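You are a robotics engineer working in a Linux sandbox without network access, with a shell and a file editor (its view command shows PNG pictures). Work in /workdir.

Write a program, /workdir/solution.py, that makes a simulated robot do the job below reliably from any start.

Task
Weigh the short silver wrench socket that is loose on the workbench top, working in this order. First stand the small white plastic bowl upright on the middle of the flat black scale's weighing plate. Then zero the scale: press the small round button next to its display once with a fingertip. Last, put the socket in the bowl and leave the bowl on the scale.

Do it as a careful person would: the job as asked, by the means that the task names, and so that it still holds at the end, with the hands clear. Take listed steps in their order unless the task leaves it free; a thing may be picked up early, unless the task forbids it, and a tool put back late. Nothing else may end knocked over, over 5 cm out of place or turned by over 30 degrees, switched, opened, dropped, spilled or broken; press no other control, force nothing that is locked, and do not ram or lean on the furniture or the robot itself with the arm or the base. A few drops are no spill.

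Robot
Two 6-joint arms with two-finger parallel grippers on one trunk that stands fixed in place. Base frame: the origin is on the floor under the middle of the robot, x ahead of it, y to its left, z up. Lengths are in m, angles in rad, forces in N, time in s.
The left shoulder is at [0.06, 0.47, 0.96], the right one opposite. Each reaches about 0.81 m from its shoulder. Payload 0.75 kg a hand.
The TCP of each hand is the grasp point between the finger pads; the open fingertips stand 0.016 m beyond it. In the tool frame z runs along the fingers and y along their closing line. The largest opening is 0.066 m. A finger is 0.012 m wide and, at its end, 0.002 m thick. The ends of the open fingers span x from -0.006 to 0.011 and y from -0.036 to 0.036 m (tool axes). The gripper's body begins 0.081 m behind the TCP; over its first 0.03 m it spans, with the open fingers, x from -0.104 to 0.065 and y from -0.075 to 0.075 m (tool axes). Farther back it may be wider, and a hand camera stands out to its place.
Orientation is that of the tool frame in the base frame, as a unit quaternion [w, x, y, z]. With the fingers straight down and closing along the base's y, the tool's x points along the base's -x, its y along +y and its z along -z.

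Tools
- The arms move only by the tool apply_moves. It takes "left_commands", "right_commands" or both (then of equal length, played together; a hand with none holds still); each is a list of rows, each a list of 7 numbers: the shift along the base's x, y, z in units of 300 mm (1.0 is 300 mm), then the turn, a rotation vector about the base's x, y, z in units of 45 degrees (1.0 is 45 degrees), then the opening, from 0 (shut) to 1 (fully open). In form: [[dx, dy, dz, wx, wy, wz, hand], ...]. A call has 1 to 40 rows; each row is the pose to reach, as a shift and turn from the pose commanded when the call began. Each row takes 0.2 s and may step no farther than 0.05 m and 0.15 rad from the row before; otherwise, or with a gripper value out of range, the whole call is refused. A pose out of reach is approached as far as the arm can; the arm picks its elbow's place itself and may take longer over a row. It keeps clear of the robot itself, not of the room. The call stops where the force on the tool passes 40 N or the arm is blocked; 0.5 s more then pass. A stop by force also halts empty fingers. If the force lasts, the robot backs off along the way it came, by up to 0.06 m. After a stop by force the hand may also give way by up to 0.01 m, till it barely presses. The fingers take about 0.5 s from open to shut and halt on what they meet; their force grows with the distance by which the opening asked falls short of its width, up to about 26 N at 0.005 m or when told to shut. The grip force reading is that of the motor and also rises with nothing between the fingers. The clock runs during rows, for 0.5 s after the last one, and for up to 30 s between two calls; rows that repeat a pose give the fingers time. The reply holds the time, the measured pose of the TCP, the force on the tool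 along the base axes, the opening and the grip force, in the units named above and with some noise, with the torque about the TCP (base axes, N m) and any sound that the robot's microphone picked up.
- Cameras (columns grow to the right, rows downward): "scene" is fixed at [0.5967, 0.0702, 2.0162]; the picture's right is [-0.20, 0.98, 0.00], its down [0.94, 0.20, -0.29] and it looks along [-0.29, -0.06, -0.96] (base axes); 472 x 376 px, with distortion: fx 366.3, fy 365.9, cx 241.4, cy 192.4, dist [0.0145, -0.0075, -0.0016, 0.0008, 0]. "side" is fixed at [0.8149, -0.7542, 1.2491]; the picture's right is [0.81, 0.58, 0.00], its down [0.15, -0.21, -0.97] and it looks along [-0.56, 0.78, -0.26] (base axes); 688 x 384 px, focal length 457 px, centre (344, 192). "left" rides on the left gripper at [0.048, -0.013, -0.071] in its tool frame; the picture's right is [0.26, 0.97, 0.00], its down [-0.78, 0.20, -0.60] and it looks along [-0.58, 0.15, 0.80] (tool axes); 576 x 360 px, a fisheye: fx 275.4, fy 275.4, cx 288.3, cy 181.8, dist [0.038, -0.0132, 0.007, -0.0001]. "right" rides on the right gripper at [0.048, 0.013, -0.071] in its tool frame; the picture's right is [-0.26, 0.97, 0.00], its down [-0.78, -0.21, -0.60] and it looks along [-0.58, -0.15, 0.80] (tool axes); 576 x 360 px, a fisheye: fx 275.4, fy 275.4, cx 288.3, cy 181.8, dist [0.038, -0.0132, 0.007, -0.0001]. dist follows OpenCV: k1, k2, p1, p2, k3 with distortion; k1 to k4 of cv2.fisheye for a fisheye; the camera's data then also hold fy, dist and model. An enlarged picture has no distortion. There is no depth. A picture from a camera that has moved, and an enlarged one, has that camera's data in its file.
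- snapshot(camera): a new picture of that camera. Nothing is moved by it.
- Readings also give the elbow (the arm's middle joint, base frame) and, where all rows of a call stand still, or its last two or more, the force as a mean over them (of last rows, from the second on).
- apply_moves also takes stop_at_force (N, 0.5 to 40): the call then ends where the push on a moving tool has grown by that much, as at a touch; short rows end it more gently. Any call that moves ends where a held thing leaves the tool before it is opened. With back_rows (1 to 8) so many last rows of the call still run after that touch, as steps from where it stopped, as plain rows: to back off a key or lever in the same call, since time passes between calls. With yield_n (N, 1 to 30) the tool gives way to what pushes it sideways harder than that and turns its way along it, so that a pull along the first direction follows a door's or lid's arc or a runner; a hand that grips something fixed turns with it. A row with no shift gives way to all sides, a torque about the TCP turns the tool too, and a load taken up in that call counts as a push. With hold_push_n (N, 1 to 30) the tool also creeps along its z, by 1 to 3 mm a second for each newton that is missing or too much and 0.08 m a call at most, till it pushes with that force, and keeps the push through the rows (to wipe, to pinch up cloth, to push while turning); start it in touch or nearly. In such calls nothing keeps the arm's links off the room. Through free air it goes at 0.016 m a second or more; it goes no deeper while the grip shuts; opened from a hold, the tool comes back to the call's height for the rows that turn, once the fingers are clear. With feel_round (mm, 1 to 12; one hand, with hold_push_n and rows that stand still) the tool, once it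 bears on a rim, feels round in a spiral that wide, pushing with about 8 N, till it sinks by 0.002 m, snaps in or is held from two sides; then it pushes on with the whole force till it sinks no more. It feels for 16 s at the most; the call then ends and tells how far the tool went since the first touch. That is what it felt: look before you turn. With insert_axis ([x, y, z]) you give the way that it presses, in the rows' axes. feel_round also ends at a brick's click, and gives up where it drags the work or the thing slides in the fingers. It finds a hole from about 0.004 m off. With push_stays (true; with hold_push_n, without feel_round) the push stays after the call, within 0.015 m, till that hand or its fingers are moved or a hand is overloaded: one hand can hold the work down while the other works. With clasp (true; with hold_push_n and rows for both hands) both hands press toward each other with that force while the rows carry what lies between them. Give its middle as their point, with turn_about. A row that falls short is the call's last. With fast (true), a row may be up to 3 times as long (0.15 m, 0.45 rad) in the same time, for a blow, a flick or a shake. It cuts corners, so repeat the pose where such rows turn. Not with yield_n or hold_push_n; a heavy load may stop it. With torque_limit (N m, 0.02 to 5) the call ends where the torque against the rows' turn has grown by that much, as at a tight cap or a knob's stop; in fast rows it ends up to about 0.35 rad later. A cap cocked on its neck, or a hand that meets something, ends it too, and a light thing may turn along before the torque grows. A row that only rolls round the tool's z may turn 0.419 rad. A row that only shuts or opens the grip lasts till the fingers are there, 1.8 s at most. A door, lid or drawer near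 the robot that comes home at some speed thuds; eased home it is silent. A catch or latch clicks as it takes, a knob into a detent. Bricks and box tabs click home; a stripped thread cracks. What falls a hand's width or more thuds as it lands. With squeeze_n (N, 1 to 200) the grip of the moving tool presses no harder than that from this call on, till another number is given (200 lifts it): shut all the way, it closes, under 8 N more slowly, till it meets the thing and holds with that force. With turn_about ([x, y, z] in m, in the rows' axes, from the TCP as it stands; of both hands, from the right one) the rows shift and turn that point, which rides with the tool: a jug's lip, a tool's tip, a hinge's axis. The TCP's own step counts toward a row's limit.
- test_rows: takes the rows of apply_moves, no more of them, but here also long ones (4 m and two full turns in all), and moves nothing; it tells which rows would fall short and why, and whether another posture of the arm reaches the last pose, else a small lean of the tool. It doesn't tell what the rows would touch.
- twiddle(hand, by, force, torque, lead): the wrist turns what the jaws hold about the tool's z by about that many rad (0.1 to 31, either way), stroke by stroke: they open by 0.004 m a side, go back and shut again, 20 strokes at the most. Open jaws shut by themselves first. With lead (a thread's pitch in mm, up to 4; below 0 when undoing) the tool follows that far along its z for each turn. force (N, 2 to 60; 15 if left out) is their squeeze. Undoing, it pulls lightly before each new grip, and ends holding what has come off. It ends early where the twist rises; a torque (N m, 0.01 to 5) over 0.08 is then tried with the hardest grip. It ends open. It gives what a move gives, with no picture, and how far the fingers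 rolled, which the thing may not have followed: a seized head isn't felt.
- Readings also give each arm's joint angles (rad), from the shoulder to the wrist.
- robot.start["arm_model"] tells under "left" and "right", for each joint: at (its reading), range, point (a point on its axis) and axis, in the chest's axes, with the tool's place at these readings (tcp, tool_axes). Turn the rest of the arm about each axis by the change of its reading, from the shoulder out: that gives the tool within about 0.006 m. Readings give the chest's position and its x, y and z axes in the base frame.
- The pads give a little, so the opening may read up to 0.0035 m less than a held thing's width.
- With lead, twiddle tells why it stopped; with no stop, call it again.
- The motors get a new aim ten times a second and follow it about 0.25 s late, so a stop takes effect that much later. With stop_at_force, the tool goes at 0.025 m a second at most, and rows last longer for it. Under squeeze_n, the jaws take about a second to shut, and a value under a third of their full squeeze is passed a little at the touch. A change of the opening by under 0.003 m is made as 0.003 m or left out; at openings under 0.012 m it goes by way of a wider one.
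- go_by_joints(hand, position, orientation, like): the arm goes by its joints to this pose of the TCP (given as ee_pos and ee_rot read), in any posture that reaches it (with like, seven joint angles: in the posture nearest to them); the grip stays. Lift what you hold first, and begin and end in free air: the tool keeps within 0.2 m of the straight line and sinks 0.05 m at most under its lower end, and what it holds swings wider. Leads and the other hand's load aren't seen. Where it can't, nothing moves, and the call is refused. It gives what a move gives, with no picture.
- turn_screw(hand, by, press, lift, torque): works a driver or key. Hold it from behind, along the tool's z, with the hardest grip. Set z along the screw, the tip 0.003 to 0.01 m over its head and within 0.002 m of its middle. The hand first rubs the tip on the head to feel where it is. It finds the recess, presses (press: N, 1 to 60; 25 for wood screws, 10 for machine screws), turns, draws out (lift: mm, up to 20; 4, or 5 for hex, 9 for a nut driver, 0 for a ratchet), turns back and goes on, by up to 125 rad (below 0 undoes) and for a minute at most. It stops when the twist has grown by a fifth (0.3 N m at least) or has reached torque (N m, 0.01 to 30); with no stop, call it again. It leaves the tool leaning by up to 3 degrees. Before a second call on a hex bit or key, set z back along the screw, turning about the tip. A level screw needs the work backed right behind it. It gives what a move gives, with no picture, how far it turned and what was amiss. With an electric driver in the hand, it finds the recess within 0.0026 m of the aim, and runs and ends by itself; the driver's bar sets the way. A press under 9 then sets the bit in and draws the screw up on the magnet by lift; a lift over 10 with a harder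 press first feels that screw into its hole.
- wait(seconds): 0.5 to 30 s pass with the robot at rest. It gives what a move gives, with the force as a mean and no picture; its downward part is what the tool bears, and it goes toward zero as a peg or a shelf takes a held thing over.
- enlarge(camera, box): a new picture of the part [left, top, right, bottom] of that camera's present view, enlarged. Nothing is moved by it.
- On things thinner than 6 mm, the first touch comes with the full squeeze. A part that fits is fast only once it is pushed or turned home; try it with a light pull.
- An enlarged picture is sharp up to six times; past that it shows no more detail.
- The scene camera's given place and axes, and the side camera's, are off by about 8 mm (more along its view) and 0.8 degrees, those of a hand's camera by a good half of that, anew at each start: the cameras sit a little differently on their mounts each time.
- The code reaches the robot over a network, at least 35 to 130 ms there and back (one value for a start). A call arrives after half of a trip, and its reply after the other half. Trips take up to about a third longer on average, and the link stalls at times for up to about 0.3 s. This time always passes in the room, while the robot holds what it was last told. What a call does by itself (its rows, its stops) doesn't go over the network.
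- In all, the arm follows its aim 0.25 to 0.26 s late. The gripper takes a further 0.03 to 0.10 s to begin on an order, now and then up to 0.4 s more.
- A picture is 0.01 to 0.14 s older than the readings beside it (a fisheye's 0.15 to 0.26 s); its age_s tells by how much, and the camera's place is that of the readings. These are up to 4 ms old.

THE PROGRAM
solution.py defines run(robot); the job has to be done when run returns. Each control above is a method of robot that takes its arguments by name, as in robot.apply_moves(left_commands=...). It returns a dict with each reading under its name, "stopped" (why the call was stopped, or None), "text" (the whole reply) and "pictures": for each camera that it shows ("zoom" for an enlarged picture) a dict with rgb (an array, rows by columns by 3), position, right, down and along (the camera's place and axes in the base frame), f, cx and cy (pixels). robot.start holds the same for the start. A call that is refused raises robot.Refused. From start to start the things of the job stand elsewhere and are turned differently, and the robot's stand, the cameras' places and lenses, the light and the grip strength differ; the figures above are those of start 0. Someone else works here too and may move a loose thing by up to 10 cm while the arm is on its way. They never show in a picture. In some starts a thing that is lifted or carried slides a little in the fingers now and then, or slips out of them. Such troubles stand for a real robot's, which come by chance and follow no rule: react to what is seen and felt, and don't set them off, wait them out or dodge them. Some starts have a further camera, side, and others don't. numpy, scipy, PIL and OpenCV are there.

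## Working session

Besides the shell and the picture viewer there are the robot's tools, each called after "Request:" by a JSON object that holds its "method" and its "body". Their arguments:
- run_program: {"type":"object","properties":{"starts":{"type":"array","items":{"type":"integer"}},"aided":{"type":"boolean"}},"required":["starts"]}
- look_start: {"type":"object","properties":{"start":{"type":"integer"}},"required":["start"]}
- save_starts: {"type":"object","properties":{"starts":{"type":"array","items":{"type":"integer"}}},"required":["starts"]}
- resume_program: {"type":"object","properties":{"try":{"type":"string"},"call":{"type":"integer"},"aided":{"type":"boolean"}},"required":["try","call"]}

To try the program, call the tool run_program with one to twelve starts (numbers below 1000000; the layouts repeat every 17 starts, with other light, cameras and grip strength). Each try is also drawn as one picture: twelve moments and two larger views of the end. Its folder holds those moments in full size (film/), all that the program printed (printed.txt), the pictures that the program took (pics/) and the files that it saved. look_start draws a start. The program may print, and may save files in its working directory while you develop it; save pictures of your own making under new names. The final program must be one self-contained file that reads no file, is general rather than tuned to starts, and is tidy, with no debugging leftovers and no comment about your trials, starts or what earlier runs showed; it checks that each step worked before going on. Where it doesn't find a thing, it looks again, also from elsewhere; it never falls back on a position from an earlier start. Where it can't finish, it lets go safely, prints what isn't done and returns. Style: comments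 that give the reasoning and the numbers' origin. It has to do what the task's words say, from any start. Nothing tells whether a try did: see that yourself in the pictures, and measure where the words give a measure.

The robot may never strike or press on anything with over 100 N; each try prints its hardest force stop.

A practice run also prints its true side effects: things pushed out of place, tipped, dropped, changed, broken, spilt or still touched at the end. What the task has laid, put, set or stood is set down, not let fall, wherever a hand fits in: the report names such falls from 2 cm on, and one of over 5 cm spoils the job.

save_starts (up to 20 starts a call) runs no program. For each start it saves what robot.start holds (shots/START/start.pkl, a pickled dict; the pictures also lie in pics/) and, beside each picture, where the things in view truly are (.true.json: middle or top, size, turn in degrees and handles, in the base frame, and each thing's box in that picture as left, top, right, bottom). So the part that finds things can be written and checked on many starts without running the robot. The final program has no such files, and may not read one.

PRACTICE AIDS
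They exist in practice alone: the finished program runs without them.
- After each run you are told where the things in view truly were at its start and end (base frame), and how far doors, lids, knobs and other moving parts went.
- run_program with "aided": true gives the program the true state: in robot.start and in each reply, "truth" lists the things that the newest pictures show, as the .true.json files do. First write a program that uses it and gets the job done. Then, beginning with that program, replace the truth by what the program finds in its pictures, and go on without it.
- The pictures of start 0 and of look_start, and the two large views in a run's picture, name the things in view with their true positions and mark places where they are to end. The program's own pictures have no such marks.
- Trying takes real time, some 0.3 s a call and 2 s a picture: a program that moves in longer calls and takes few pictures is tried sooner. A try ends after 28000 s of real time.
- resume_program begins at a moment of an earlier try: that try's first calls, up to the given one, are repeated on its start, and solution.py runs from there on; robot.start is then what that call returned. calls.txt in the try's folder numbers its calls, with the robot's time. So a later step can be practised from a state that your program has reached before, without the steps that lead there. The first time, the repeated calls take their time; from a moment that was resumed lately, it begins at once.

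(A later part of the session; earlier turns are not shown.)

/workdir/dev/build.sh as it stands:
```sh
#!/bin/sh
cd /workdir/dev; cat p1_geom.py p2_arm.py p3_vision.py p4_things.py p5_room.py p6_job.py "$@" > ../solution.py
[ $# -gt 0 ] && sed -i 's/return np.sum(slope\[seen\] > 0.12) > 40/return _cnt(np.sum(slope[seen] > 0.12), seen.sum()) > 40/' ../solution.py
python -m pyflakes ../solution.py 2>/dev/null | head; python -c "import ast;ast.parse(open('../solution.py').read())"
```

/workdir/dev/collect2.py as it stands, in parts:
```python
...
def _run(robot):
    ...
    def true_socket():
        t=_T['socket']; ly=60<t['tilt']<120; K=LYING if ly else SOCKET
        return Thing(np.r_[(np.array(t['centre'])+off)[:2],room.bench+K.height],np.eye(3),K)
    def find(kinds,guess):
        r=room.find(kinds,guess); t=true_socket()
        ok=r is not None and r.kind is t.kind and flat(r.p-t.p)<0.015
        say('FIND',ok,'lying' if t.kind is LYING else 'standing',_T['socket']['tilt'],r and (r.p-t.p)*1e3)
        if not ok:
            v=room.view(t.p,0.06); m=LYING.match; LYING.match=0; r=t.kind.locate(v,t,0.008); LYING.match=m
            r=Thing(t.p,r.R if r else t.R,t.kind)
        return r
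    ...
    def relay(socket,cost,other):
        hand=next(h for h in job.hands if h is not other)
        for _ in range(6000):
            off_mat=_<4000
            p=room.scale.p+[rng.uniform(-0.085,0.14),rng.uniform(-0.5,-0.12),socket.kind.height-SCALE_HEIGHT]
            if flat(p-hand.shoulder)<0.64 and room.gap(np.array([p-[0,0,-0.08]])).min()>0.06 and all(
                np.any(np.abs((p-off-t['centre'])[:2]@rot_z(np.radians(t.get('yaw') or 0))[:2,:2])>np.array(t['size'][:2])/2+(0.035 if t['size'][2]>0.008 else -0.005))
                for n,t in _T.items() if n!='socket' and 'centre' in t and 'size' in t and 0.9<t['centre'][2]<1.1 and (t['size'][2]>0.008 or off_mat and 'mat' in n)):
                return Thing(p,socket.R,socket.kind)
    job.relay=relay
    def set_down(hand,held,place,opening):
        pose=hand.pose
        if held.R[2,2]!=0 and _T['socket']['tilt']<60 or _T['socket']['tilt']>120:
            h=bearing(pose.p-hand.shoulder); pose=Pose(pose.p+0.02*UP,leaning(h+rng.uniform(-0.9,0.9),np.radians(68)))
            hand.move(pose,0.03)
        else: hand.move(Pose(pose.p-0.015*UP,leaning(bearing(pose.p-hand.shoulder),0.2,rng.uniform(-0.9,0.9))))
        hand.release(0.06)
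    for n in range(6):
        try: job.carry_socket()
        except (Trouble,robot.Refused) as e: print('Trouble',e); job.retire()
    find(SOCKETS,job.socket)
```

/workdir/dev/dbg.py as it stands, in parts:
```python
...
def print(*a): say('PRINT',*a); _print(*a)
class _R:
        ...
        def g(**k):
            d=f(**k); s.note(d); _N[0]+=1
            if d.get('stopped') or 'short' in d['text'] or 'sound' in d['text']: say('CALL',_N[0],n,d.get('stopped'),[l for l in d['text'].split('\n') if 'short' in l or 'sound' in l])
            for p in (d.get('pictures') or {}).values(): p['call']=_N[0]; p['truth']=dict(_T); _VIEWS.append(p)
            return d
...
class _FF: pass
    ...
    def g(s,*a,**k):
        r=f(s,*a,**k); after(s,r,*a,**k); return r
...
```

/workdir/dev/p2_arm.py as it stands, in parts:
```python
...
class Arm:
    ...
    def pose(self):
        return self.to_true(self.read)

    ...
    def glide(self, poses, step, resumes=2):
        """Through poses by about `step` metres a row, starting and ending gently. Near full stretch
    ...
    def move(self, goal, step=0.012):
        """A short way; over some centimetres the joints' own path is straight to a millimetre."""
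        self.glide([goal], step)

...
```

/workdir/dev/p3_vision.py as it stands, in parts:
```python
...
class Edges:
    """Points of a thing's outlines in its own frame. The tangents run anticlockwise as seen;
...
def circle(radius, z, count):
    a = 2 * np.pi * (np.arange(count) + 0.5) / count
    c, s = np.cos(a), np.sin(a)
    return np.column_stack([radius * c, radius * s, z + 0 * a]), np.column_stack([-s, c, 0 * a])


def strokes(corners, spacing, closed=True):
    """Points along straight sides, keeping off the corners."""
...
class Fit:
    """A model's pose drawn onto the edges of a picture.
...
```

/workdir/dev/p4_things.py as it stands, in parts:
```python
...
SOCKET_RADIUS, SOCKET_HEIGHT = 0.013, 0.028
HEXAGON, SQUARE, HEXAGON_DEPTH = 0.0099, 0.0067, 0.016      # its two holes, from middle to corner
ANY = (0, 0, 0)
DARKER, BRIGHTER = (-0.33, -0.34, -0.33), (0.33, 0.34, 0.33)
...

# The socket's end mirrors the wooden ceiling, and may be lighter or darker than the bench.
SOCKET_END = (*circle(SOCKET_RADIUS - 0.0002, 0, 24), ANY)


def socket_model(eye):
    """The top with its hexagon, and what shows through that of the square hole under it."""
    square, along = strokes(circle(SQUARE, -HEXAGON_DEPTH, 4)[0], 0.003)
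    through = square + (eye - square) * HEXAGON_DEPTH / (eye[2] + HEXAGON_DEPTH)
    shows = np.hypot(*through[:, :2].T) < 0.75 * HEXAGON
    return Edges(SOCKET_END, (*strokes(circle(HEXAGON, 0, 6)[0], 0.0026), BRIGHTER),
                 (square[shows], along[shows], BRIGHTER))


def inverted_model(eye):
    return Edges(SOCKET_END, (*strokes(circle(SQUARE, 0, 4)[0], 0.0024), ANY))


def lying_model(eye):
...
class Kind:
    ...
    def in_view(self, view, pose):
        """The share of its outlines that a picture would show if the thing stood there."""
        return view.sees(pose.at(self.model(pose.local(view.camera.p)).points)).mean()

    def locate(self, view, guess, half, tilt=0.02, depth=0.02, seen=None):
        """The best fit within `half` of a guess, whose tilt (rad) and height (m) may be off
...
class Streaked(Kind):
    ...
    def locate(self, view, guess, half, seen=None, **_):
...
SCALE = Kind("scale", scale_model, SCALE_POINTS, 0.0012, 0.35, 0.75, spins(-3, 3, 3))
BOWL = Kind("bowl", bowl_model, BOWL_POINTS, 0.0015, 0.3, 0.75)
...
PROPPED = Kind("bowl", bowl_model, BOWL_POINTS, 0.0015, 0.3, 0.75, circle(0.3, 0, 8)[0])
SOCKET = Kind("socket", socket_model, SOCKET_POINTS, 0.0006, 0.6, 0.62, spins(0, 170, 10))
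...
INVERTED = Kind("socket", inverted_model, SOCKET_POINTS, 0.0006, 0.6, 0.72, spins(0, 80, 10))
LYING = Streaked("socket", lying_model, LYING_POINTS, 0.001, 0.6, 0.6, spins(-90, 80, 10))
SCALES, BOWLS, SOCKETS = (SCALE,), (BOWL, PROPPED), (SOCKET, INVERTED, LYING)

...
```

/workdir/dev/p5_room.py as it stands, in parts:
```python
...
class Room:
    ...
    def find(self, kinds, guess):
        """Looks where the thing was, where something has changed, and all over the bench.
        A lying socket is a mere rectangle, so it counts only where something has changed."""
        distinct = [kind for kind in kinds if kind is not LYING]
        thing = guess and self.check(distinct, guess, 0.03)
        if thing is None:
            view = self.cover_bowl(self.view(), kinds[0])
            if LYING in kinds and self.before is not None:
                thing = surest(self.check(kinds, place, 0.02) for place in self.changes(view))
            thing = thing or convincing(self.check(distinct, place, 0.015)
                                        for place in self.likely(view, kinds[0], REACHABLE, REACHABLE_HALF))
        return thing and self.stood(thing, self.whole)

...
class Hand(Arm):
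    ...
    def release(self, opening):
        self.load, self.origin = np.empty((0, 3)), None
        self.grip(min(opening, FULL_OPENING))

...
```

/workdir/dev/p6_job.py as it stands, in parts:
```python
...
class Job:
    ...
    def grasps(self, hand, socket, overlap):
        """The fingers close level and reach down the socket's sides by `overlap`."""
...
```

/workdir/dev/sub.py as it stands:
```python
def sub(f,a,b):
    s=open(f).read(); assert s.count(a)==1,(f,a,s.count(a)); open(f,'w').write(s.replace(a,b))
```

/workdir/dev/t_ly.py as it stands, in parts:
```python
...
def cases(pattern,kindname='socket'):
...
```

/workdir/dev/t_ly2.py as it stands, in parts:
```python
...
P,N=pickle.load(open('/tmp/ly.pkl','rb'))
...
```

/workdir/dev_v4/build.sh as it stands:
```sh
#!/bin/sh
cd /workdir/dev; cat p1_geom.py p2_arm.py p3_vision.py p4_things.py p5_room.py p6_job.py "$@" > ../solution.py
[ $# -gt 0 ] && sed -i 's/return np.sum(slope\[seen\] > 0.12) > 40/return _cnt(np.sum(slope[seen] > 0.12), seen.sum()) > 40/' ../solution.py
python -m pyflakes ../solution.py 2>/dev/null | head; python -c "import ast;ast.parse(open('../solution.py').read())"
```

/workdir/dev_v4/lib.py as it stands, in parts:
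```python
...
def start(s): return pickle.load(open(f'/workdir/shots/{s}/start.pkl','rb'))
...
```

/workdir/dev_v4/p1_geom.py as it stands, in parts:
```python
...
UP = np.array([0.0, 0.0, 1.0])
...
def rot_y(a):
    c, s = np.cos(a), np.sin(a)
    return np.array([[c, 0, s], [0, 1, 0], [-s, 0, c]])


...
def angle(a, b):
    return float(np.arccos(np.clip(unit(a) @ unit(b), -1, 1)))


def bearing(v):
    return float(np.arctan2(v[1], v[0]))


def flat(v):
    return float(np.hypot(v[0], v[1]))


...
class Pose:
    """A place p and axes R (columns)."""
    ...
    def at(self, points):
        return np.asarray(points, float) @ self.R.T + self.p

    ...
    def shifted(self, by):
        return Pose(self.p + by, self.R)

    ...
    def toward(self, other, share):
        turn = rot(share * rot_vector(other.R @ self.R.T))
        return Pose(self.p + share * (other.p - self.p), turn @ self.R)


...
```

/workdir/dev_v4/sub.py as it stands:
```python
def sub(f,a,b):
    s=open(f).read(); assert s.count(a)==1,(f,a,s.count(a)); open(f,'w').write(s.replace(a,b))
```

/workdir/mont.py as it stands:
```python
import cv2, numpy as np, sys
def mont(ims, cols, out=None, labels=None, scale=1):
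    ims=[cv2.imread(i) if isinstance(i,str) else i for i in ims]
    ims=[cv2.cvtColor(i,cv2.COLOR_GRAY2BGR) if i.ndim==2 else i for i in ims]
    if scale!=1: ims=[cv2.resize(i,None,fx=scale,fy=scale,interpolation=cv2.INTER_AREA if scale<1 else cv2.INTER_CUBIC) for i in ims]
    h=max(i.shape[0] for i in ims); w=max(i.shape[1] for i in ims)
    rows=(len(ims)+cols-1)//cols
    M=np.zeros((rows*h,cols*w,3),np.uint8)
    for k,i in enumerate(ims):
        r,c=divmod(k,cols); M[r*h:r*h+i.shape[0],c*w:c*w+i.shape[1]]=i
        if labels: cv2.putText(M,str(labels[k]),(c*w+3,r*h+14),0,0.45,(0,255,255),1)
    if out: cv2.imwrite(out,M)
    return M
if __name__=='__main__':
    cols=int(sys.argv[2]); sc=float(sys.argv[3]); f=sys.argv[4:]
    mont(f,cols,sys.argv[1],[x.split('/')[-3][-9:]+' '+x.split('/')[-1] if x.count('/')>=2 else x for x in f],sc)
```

```bash
cd /workdir/dev; python - <<'EOF'
from sub import sub
sub('p4_things.py','''0.0024), ANY))''','''0.0024), BRIGHTER))''')
s=open('collect2.py').read()
s=s.replace("    for n in range(6):","""    grasps=job.grasps; flips=[0]
    def grasps2(hand,socket,overlap):
        for c,t in grasps(hand,socket,overlap):
            if flips[0]>=2 or (angle(t.R[:,2],-UP)>0.75 and abs(np.sin(bearing(t.R[:,2])-bearing(socket.p-hand.shoulder)))<0.3): yield c,t
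    job.grasps=grasps2
    sd=job.set_down
    def set_down(hand,held,place,opening):
        if flips[0]>=2: return sd(hand,held,place,opening)
        flips[0]+=1; pose=hand.pose; R=pose.R@rot_y(np.pi/2*np.sign((pose.R@rot_y(0.1))[2,2]*-1+pose.R[2,2]))
        up=Pose(pose.p+0.03*UP,pose.R); hand.glide([up,up.toward(Pose(up.p,R),0.5),Pose(up.p,R)],0.03)
        low=(hand.pose.at(hand.load))[:,2].min()-(room.bench+0.005)
        hand.move(hand.pose.shifted(-low*UP),0.008); hand.release(0.05)
    job.set_down=set_down
    for n in range(6):""")
s=s.replace("off_mat=_<4000","off_mat=_<4000 and flips[0]>=2").replace("flat(p-hand.shoulder)<0.64","flat(p-hand.shoulder)<(0.64 if flips[0]>=2 else 0.5)")
s=s.replace("K=LYING if ly else SOCKET","K=LYING if ly else SOCKET if t['tilt']<90 else INVERTED")
s=s.replace("r=room.find(kinds,guess)","r=Job.find(job,kinds,guess) if kinds is not SOCKETS else room.find(kinds,guess)")
s=s.replace("r=t.kind.locate(v,t,0.008); LYING.match=m","r=LYING.locate(v,t,0.008); LYING.match=m")
open('collect3.py','w').write(s)
EOF
./build.sh dbg.py collect3.py
```

```text
(no output)
```

Request:
{"method": "run_program", "body": {"starts": [2,17], "aided": true}}

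```text
start 2: the program ran to its end; ended at 11 s after 19 calls; force stops 0; side effects: none; picture: runs/023_start2/film.png
truly, at the start (base frame, m): plastic bowl middle [0.464, 0.12, 0.938], turned -99.0 degrees; parts scale pan top [0.488, -0.06, 0.918], turned -90.0 degrees; parts scale tare button middle [0.384, -0.115, 0.919], slid to -0.0 (shut 0.0, open 0.002); socket middle [0.551, -0.286, 0.92], turned 62.0 degrees; parts scale middle [0.47, -0.06, 0.909], turned -90.0 degrees; woodworking vise jaw middle [0.275, -0.32, 0.835], slid to 0.0 (shut -0.12, open 0.044); green mat middle [0.515, -0.36, 0.904], turned -90.0 degrees; ball-peen hammer middle [0.568, 0.475, 0.913], turned -6.0 degrees
truly, at the end (base frame, m): plastic bowl middle [0.464, 0.12, 0.938], turned -99.0 degrees; parts scale pan top [0.488, -0.06, 0.918], turned -90.0 degrees; parts scale tare button middle [0.384, -0.115, 0.919], slid to -0.0 (shut 0.0, open 0.002); socket middle [0.551, -0.286, 0.92], turned 62.0 degrees; pliers jaw middle [0.473, -0.573, 0.908], turned to 0.0 degrees (shut 0.0, open 28.0); combination pliers middle [0.475, -0.593, 0.908], turned -8.0 degrees; woodworking vise jaw middle [0.275, -0.32, 0.835], slid to 0.0 (shut -0.12, open 0.044); green mat middle [0.515, -0.36, 0.904], turned -90.0 degrees; woodworking vise handle middle [0.222, -0.324, 0.741], turned to 0.0 degrees (shut 0.0, open 360.0)
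truly, parts that move: parts scale tare button slides from 0 (shut) to 2 (open) mm: -0 at the start, -0 to -0 on the way, -0 at the end; woodworking vise jaw slides from -120 (shut) to 44 (open) mm: 0 at the start, 0 to 0 on the way, 0 at the end; pliers jaw turns from 0 (shut) to 28 (open) degrees: 0 at the start, 0 to 0 on the way, 0 at the end; woodworking vise handle turns from 0 (shut) to 360 (open) degrees: 0 at the start, 0 to 0 on the way, 0 at the end
Trouble no hand can reach the socket
Trouble no hand can reach the socket
Trouble no hand can reach the socket
Trouble no hand can reach the socket
Trouble no hand can reach the socket
Trouble no hand can reach the socket

start 17: the program ran to its end; ended at 11 s after 19 calls; force stops 0; side effects: none; picture: runs/023_start17/film.png
truly, at the start (base frame, m): plastic bowl middle [0.417, 0.069, 0.938], turned -72.0 degrees; parts scale pan top [0.488, -0.11, 0.918], turned -90.0 degrees; parts scale tare button middle [0.384, -0.165, 0.919], slid to -0.0 (shut 0.0, open 0.002); socket middle [0.533, -0.36, 0.92], turned 90.0 degrees; parts scale middle [0.47, -0.11, 0.909], turned -90.0 degrees; woodworking vise jaw middle [0.275, -0.37, 0.835], slid to 0.0 (shut -0.12, open 0.044); green mat middle [0.515, -0.41, 0.904], turned -90.0 degrees; ball-peen hammer middle [0.568, 0.425, 0.913], turned -6.0 degrees; woodworking vise handle middle [0.222, -0.374, 0.741], turned to 0.0 degrees (shut 0.0, open 360.0)
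truly, at the end (base frame, m): plastic bowl middle [0.417, 0.069, 0.938], turned -72.0 degrees; parts scale pan top [0.488, -0.11, 0.918], turned -90.0 degrees; parts scale tare button middle [0.384, -0.165, 0.919], slid to -0.0 (shut 0.0, open 0.002); socket middle [0.533, -0.36, 0.92], turned 90.0 degrees; woodworking vise jaw middle [0.275, -0.37, 0.835], slid to 0.0 (shut -0.12, open 0.044); pliers jaw middle [0.473, -0.623, 0.908], turned to 0.0 degrees (shut 0.0, open 28.0); green mat middle [0.515, -0.41, 0.904], turned -90.0 degrees; combination pliers middle [0.475, -0.643, 0.908], turned -8.0 degrees; woodworking vise handle middle [0.222, -0.374, 0.741], turned to 0.0 degrees (shut 0.0, open 360.0)
truly, parts that move: parts scale tare button slides from 0 (shut) to 2 (open) mm: -0 at the start, -0 to -0 on the way, -0 at the end; woodworking vise jaw slides from -120 (shut) to 44 (open) mm: 0 at the start, 0 to 0 on the way, 0 at the end; woodworking vise handle turns from 0 (shut) to 360 (open) degrees: 0 at the start, 0 to 0 on the way, 0 at the end; pliers jaw turns from 0 (shut) to 28 (open) degrees: 0 at the start, 0 to 0 on the way, 0 at the end
Trouble no hand can reach the socket
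Trouble no hand can reach the socket
Trouble no hand can reach the socket
Trouble no hand can reach the socket
Trouble no hand can reach the socket
Trouble no hand can reach the socket
```

```bash
cd /workdir/dev; python - <<'EOF'
from sub import sub
sub('collect3.py',"""        for c,t in grasps(hand,socket,overlap):
            if flips[0]>=2 or (angle(t.R[:,2],-UP)>0.75 and abs(np.sin(bearing(t.R[:,2])-bearing(socket.p-hand.shoulder)))<0.3): yield c,t""",
"""        for c,t in grasps(hand,socket,overlap):
            yield (c if flips[0]>=2 else -5*angle(t.R[:,2],-UP)+8*abs(np.sin(bearing(t.R[:,2])-bearing(socket.p-hand.shoulder)))+20*(socket.kind is LYING)*abs(t.R[:,1]@socket.R[:,0])),t""")
sub('collect3.py',"R=pose.R@rot_y(np.pi/2*","R=pose.R@rot_y(1.45*")
EOF
./build.sh dbg.py collect3.py
```

```text
(no output)
```

Request:
{"method": "run_program", "body": {"starts": [2], "aided": true}}

```text
start 2: the program ran to its end; ended at 207 s after 155 calls; force stops 0; side effects: none; picture: runs/024_start2/film.png
truly, at the start (base frame, m): plastic bowl middle [0.464, 0.12, 0.938], turned -99.0 degrees; parts scale pan top [0.488, -0.06, 0.918], turned -90.0 degrees; parts scale tare button middle [0.384, -0.115, 0.919], slid to -0.0 (shut 0.0, open 0.002); socket middle [0.551, -0.286, 0.92], turned 62.0 degrees; parts scale middle [0.47, -0.06, 0.909], turned -90.0 degrees; woodworking vise jaw middle [0.275, -0.32, 0.835], slid to 0.0 (shut -0.12, open 0.044); green mat middle [0.515, -0.36, 0.904], turned -90.0 degrees; ball-peen hammer middle [0.568, 0.475, 0.913], turned -6.0 degrees
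truly, at the end (base frame, m): plastic bowl middle [0.464, 0.12, 0.938], turned -99.0 degrees; parts scale pan top [0.488, -0.06, 0.918], turned -90.0 degrees; parts scale tare button middle [0.384, -0.115, 0.919], slid to -0.0 (shut 0.0, open 0.002); socket middle [0.387, -0.274, 0.913], turned 90.0 degrees; pliers jaw middle [0.473, -0.573, 0.908], turned to 0.0 degrees (shut 0.0, open 28.0); combination pliers middle [0.475, -0.593, 0.908], turned -8.0 degrees; woodworking vise jaw middle [0.275, -0.32, 0.835], slid to 0.0 (shut -0.12, open 0.044); green mat middle [0.515, -0.36, 0.904], turned -90.0 degrees; woodworking vise handle middle [0.222, -0.324, 0.741], turned to 0.0 degrees (shut 0.0, open 360.0)
truly, parts that move: parts scale tare button slides from 0 (shut) to 2 (open) mm: -0 at the start, -0 to -0 on the way, -0 at the end; woodworking vise jaw slides from -120 (shut) to 44 (open) mm: 0 at the start, 0 to 0 on the way, 0 at the end; pliers jaw turns from 0 (shut) to 28 (open) degrees: 0 at the start, 0 to 0 on the way, 0 at the end; woodworking vise handle turns from 0 (shut) to 360 (open) degrees: 0 at the start, 0 to 0 on the way, 0 at the end
Trouble the fingers missed the socket
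```

```bash
cd /workdir/dev; grep -h "FIND\|SIGHT\|CALL\|grip 0.0 \|locate.*socket" ../runs/024_start2/log.txt | cut -c1-140 | tr -s ' ' | sed 's/-guess.*tilt/tilt/' | head -70
```

```text
 7.0 locate#12 socket scene OK seen 1.00 match 0.91 tilt 0.3 -true [-3.6 16.3 2. ] 0
 7.0 FIND True standing 0 [-0.5 -3.6 0. ]
 14.5 locate#16 socket hand OK seen 1.00 match 1.00 tilt 3.1 -true [-3.2 -0.2 -6.8] 0
 17.8 locate#19 socket hand OK seen 1.00 match 0.96 tilt 3.2 -true [ -3.8 9.4 -20.9] 0
 21.7 grip 0.0 0.0254
 24.7 locate#24 socket hand OK seen 0.88 match 0.88 tilt 3.3 -true [ -1.2 8.1 -20.6] 1
 28.1 locate#27 socket hand OK seen 0.85 match 0.88 tilt 2.3 -true [ -2.4 4. -18.1] 3
 33.0 CALL 28 apply_moves None ['right hand out of reach, approached as far as the arm can: row 21 (row 21: joint 5 at its end (1 is at the 
 34.0 CALL 29 apply_moves None ['right hand out of reach, approached as far as the arm can: row 2 (row 2: joint 5 at its end (1 is at the sh
 41.5 CALL 32 apply_moves None ['right hand out of reach, approached as far as the arm can: row 14 (row 14: joint 5 at its end (1 is at the 
 46.0 locate#35 socket scene NONE seen 1.00 match 0.40 tilt 0.2 -true [ 19.3 15.1 -24.6] 90
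 46.0 locate#35 socket-in scene NONE seen 1.00 match 0.38 tilt 0.1 -true [ -8. 9.6 -20.4] 90
 46.0 locate#37 socket scene NONE seen 1.00 match 0.35 tilt 0.1 -true [-10.6 11.3 -24.2] 90
 46.0 locate#37 socket-in scene NONE seen 1.00 match 0.40 tilt 0.2 -true [ -8.6 8.6 -26.6] 90
 46.0 locate#37 socket-ly scene OK seen 1.00 match 0.94 tilt 0.0 -true [ -6. 11. -18.] 90
 46.0 locate#38 socket scene NONE seen 1.00 match 0.13 tilt 0.1 -true [ 59.5 59.5 -22.1] 90
 46.0 locate#38 socket-in scene NONE seen 1.00 match 0.25 tilt 0.0 -true [ 63.7 32.4 -20.8] 90
 46.0 locate#38 socket-ly scene NONE seen 1.00 match 0.13 tilt 0.0 -true [ 66. 25. -18.] 90
 46.0 FIND True lying 90 [-2.4 -0.6 0. ]
 51.9 locate#41 socket hand NONE seen 1.00 match 0.44 tilt 1.8 -true [-19.4 2.6 -45.2] 90
 51.9 locate#41 socket-in hand NONE seen 1.00 match 0.38 tilt 3.4 -true [-25.4 -8. -34.7] 90
 51.9 locate#41 socket-ly hand NONE seen 1.00 match 0.49 tilt 0.0 -true [-45.3 -8.1 -20.5] 90
 51.9 SIGHT FAILED the socket is not where it was
 55.3 locate#44 socket-ly hand NONE seen 1.00 match 0.23 tilt 0.0 -true [-70.3 -22.1 -20.5] 90
 55.3 SIGHT FAILED the socket is not where it was
 59.1 grip 0.0 0.0
 65.8 locate#49 socket scene NONE seen 1.00 match 0.15 tilt 0.1 -true [-96.5 -50.6 -18.5] 90
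 65.8 locate#49 socket-in scene NONE seen 1.00 match 0.15 tilt 0.1 -true [-64.7 -47.6 -20.5] 90
 65.8 locate#51 socket scene NONE seen 1.00 match 0.40 tilt 0.3 -true [ -6.6 7.8 -26.3] 90
 65.8 locate#51 socket-in scene NONE seen 1.00 match 0.42 tilt 0.1 -true [ -3.5 11.6 -18.1] 90
 65.8 locate#51 socket-ly scene OK seen 1.00 match 0.87 tilt 0.0 -true [ -5. 10. -18.] 90
 65.8 FIND True lying 90 [-1.2 -1.5 0. ]
 71.7 locate#54 socket hand NONE seen 1.00 match 0.46 tilt 0.7 -true [-28.3 -4.3 -19. ] 90
 71.7 locate#54 socket-in hand NONE seen 1.00 match 0.65 tilt 1.6 -true [-15.6 -1.6 -30. ] 90
 71.7 locate#54 socket-ly hand OK seen 1.00 match 0.82 tilt 0.0 -true [ 1.9 2. -20.5] 90
 75.1 locate#57 socket-ly hand OK seen 1.00 match 0.76 tilt 0.0 -true [ -4.1 10. -20.5] 90
 78.9 grip 0.0 0.0254
 81.9 locate#62 socket-ly hand OK seen 0.98 match 0.73 tilt 0.7 -true [ 6.2 10.4 -22.6] 90
 87.2 locate#65 socket-ly hand NONE seen 0.95 match 0.57 tilt 0.3 -true [ 7.1 5.9 -20.9] 90
 98.4 CALL 69 apply_moves None ['right hand out of reach, approached as far as the arm can: row 8 (row 8: joint 5 at its end (1 is at the sh
 99.2 CALL 70 apply_moves None ['right hand out of reach, approached as far as the arm can: row 1 (row 1: joint 5 at its end (1 is at the sh
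 99.9 CALL 71 apply_moves None ['right hand out of reach, approached as far as the arm can: row 1 (row 1: joint 5 at its end (1 is at the sh
100.7 CALL 72 apply_moves None ['right hand out of reach, approached as far as the arm can: row 1 (row 1: joint 5 at its end (1 is at the sh
101.7 CALL 73 apply_moves None ['right hand out of reach, approached as far as the arm can: row 2 (row 2: joint 5 at its end (1 is at the sh
106.3 locate#77 socket scene NONE seen 1.00 match 0.46 tilt 0.2 -true [ 5.4 26.6 -19.2] 171
106.3 locate#77 socket-in scene NONE seen 1.00 match 0.65 tilt 0.3 -true [ -7. 1.1 -26.8] 171
106.3 locate#79 socket scene NONE seen 1.00 match 0.59 tilt 0.3 -true [ 7.6 28.5 -13.9] 171
106.3 locate#79 socket-in scene NONE seen 1.00 match 0.70 tilt 0.3 -true [ -6.2 3.9 -22. ] 171
106.3 locate#79 socket-ly scene NONE seen 1.00 match 0.57 tilt 0.0 -true [ -8. 10. -18.] 171
106.3 locate#80 socket scene NONE seen 1.00 match 0.11 tilt 0.1 -true [ 85.1 228.7 -19.9] 171
106.3 locate#80 socket-in scene NONE seen 1.00 match 0.15 tilt 0.0 -true [ 84.7 233.3 -19.4] 171
106.3 locate#80 socket-ly scene NONE seen 1.00 match 0.12 tilt 0.0 -true [ 83. 237. -18.] 171
106.3 locate#81 socket scene NONE seen 1.00 match 0.35 tilt 0.1 -true [231.8 31.4 -19.6] 171
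106.3 locate#81 socket-in scene NONE seen 1.00 match 0.35 tilt 0.1 -true [230.2 33.9 -13.8] 171
106.3 locate#82 socket scene NONE seen 1.00 match 0.45 tilt 0.3 -true [ -7.7 -2.1 -34.3] 171
106.3 locate#82 socket-in scene OK seen 1.00 match 0.72 tilt 0.3 -true [ -6.5 3.5 -22.7] 171
106.3 locate#83 socket scene NONE seen 1.00 match 0.47 tilt 0.2 -true [-137.7 299.2 -19.1] 171
106.3 locate#83 socket-in scene NONE seen 1.00 match 0.45 tilt 0.0 -true [-130.1 293.5 -19.8] 171
106.3 locate#84 socket scene NONE seen 1.00 match 0.58 tilt 0.3 -true [386.8 199.2 -22.9] 171
106.3 locate#84 socket-in scene NONE seen 1.00 match 0.68 tilt 0.1 -true [382. 197.4 -21.6] 171
106.3 FIND True standing 171 [-2.1 -4.8 0. ]
113.3 locate#87 socket hand NONE seen 1.00 match 0.44 tilt 3.3 -true [-10.4 6.8 -24.5] 171
113.3 locate#87 socket-in hand OK seen 1.00 match 0.95 tilt 3.2 -true [-11. 7. -23.3] 171
117.0 locate#90 socket-in hand OK seen 1.00 match 0.95 tilt 3.8 -true [ -3.1 7.9 -16.8] 171
121.0 grip 0.0 0.0259
124.1 locate#95 socket-in hand OK seen 0.85 match 0.91 tilt 3.7 -true [ -3.9 7.9 -17.7] 177
127.4 locate#98 socket-in hand OK seen 0.82 match 0.97 tilt 1.2 -true [ -5.3 5.2 -15.6] 176
138.3 locate#104 socket scene NONE seen 1.00 match 0.35 tilt 0.3 -true [ 1.4 17.4 -12.2] 180
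138.3 locate#104 socket-in scene OK seen 1.00 match 0.72 tilt 0.5 -true [ -7.3 3.8 -26.9] 180
138.3 FIND True standing 180 [-1. 0.7 0. ]
```

```bash
cd /workdir; r=runs/024_start2; grep "socket-in" $r/log.txt | tail -n +18 | cut -c1-75 | tr -s ' ' | tr '\n' ';' | cut -c1-1200; python mont.py /tmp/m.png 4 0.75 $r/fit_079_socketin.jpg $r/fit_084_socketin.jpg $r/fit_087_socketin.jpg $r/fit_104_socketin.jpg
```

```text
127.4 locate#98 socket-in hand OK seen 0.82 match 0.97 -guess [-1.5 0.3 ;138.3 locate#104 socket-in scene OK seen 1.00 match 0.72 -guess [ -1.4 -;142.7 locate#107 socket-in hand OK seen 1.00 match 0.93 -guess [-2.8 -8.7;146.3 locate#110 socket-in hand OK seen 1.00 match 0.97 -guess [2.2 4. 2;153.8 locate#115 socket-in hand OK seen 0.82 match 0.94 -guess [ 1.5 -0. ;157.9 locate#118 socket-in hand OK seen 0.80 match 1.00 -guess [-1.1 0.2;169.9 locate#124 socket-in scene NONE seen 1.00 match 0.57 -guess [ 0.1 ;169.9 locate#126 socket-in scene NONE seen 1.00 match 0.60 -guess [ 2.9 ;169.9 locate#127 socket-in scene NONE seen 1.00 match 0.15 -guess [-17.1 ;169.9 locate#128 socket-in scene NONE seen 1.00 match 0.38 -guess [-4.9 -;169.9 locate#129 socket-in scene NONE seen 1.00 match 0.60 -guess [ 0.8 ;169.9 locate#130 socket-in scene NONE seen 1.00 match 0.45 -guess [0.6 5.;169.9 locate#131 socket-in scene NONE seen 1.00 match 0.47 -guess [ 5.8 -;177.7 locate#135 socket-in hand OK seen 1.00 match 1.00 -guess [-2.8 -1.9;181.1 locate#138 socket-in hand OK seen 1.00 match 0.93 -guess [2.1 2.6 2;188.8 locate#143 socket-in hand OK seen 0.85 match 0.85 -guess [ 5. -1. ;194.3 locate#146 socket-
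```

View /tmp/m.png

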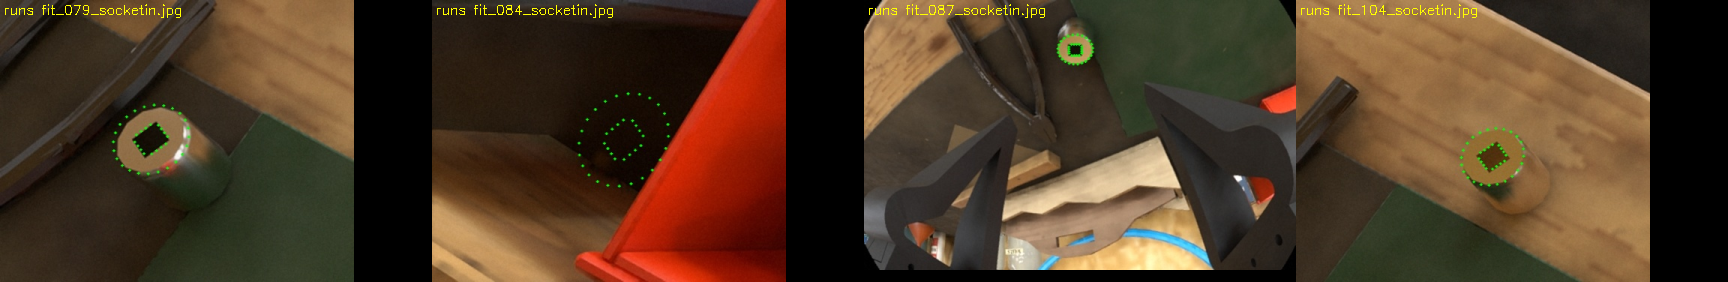

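```bash
cd /workdir/dev; python - <<'EOF'
from sub import sub
sub('p4_things.py','''# The socket's end mirrors the wooden ceiling, and may be lighter or darker than the bench.
SOCKET_END = (*circle(SOCKET_RADIUS - 0.0002, 0, 24), ANY)


''','')
sub('p4_things.py','''    """The top with its hexagon, and what shows through that of the square hole under it."""''','''    """The top with its hexagon, and what shows through that of the square hole under it.
    The top mirrors the wooden ceiling, and may be lighter or darker than the bench."""''')
sub('p4_things.py','''    return Edges(SOCKET_END, (*strokes(circle(HEXAGON, 0, 6)[0], 0.0026), BRIGHTER),
                 (square[shows], along[shows], BRIGHTER))''','''    return Edges((*circle(SOCKET_RADIUS - 0.0002, 0, 24), ANY), (square[shows], along[shows], BRIGHTER),
                 (*strokes(circle(HEXAGON, 0, 6)[0], 0.0026), BRIGHTER))''')
sub('p4_things.py','''def inverted_model(eye):
    return Edges(SOCKET_END, (*strokes(circle(SQUARE, 0, 4)[0], 0.0024), BRIGHTER))''','''def inverted_model(eye):
    """The socket's other end: a face with a chamfer of 1.2 mm, and the square hole."""
    return Edges((*circle(SOCKET_RADIUS - 0.0012, 0, 24), ANY),
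                 (*strokes(circle(SQUARE, 0, 4)[0], 0.0024), BRIGHTER))''')
sub('p4_things.py','''SCALES, BOWLS, SOCKETS = (SCALE,), (BOWL, PROPPED), (SOCKET, INVERTED, LYING)''','''FALLEN = (INVERTED, LYING)
SCALES, BOWLS, SOCKETS = (SCALE,), (BOWL, PROPPED), (SOCKET, *FALLEN)''')
sub('p5_room.py','''        A lying socket is a mere rectangle, so it counts only where something has changed."""
        distinct = [kind for kind in kinds if kind is not LYING]''','''        A fallen socket's outlines are plain ones, so it counts only where something has changed."""
        distinct = [kind for kind in kinds if kind not in FALLEN]''')
sub('p5_room.py','''            if LYING in kinds and self.before is not None:''','''            if kinds is SOCKETS and self.before is not None:''')
EOF
cat > t_floor.py <<'EOF'
exec(open("/workdir/dev/t_st.py").read().rsplit("if __name__",1)[0])
B=float(sys.argv[1])
def floor(rgb): return B+0.3*np.ptp(rgb,axis=-1,keepdims=True)
for K in (SOCKET,INVERTED,LYING,BOWL,SCALE): K.match=-9
def m(K,v,g,half,**k):
    r=K.locate(v,g,half,**k); return round(float(r.score),2) if r else 0
I=[]; N2=list(N[::2])
for run,l,v,t in cases('024_*'):
    c=np.array(t['centre']); g=Pose(*l['guess'])
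    if t['tilt']>160 and flat(g.p-c)<l['half']+0.01 and 'seen' not in l['k']: I.append((v,g,l['half'],l['k']))
    elif flat(g.p-c)>0.09: N2.append((0,0,v,g,l['half'],0))
print('base',B)
print('inv true',sorted(m(INVERTED,v,Pose(g.p),h,**k) for v,g,h,k in I))
print('inv lying',sorted((m(INVERTED,v,Pose(g.p),h,**(dict(tilt=0.06,depth=0.5*h) if v.model else {})) for _,_,v,g,h,_ in P),reverse=True)[:8])
for K in (SOCKET,INVERTED,LYING): print('empty',sorted((m(K,v,Pose(g.p),h) for _,_,v,g,h,_ in N2),reverse=True)[:8])
print('standing',sorted(m(SOCKET,v,Pose(g.p),h,**k) for _,_,v,g,h,k,_ in S)[:12])
print('lying',sorted(m(LYING,v,Pose(g.p),h) for _,_,v,g,h,t in P if np.abs(g.p-t['centre'])[:2].max()<h+0.005 and LYING.in_view(v,Pose(t['centre']))>0.9)[:16])
for name,K in (('bowl',BOWL),('scale',SCALE)):
    R=[]
    for run,l,v,t in cases('019_*',name):
        if l['found'] and len(R)<400 and l['call']%2:
            f=Fit(v,K.model,Pose(*l['found']),3*K.tolerance,K.tolerance,(0.02,0.06)); R.append(round(f.match,2))
    print(name,sorted(R)[:10])
class Rb: pass
C=[]
for s in range(17):
    rb=Rb(); rb.start=start(s); C+=[round(h.mount_match,2) for h in Job(rb).hands]
print('fingers',sorted(C)[:14])
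EOF
python t_floor.py 15 >/tmp/a0 & python t_floor.py 30 > /tmp/a1; wait; cat /tmp/a0 /tmp/a1
```

```text
base 15.0
inv true [0.65, 0.65, 0.8, 0.8, 0.8, 0.82, 0.82, 0.88, 0.95, 0.95, 0.97, 0.97, 1.0, 1.0]
inv lying [0.68, 0.68, 0.65, 0.65, 0.65, 0.62, 0.6, 0.6]
empty [0.58, 0.47, 0.47, 0.47, 0.43, 0.42, 0.42, 0.42]
empty [0.6, 0.57, 0.55, 0.53, 0.53, 0.53, 0.53, 0.5]
empty [0.69, 0.68, 0.68, 0.67, 0.61, 0.6, 0.59, 0.59]
standing [0.52, 0.78, 0.78, 0.79, 0.8, 0.8, 0.8, 0.82, 0.83, 0.85, 0.86, 0.86]
lying [0.51, 0.52, 0.58, 0.6, 0.6, 0.61, 0.62, 0.62, 0.67, 0.68, 0.69, 0.69, 0.69, 0.7, 0.71, 0.71]
bowl [0.83, 0.86, 0.86, 0.87, 0.88, 0.9, 0.9, 0.91, 0.92, 0.92]
scale [0.83, 0.84, 0.91, 0.91, 0.92, 0.93, 0.93, 0.95, 0.95, 0.95]
fingers [0.89, 0.91, 0.92, 0.92, 0.93, 0.94, 0.95, 0.95, 0.95, 0.95, 0.95, 0.95, 0.95, 0.96]
base 30.0
inv true [0.65, 0.65, 0.78, 0.8, 0.8, 0.8, 0.8, 0.88, 0.95, 0.95, 0.97, 0.97, 1.0, 1.0]
inv lying [0.68, 0.68, 0.62, 0.62, 0.57, 0.57, 0.55, 0.55]
empty [0.5, 0.4, 0.38, 0.38, 0.38, 0.36, 0.35, 0.35]
empty [0.47, 0.45, 0.44, 0.42, 0.42, 0.4, 0.4, 0.4]
empty [0.64, 0.63, 0.63, 0.63, 0.59, 0.58, 0.57, 0.57]
standing [0.52, 0.77, 0.78, 0.78, 0.8, 0.8, 0.8, 0.81, 0.82, 0.82, 0.82, 0.82]
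lying [0.48, 0.5, 0.56, 0.59, 0.59, 0.59, 0.6, 0.61, 0.65, 0.67, 0.67, 0.67, 0.67, 0.68, 0.69, 0.69]
bowl [0.83, 0.85, 0.86, 0.86, 0.87, 0.9, 0.9, 0.91, 0.92, 0.92]
scale [0.83, 0.84, 0.87, 0.9, 0.91, 0.93, 0.93, 0.95, 0.95, 0.95]
fingers [0.87, 0.88, 0.9, 0.9, 0.92, 0.92, 0.93, 0.94, 0.95, 0.95, 0.95, 0.95, 0.95, 0.95]
```

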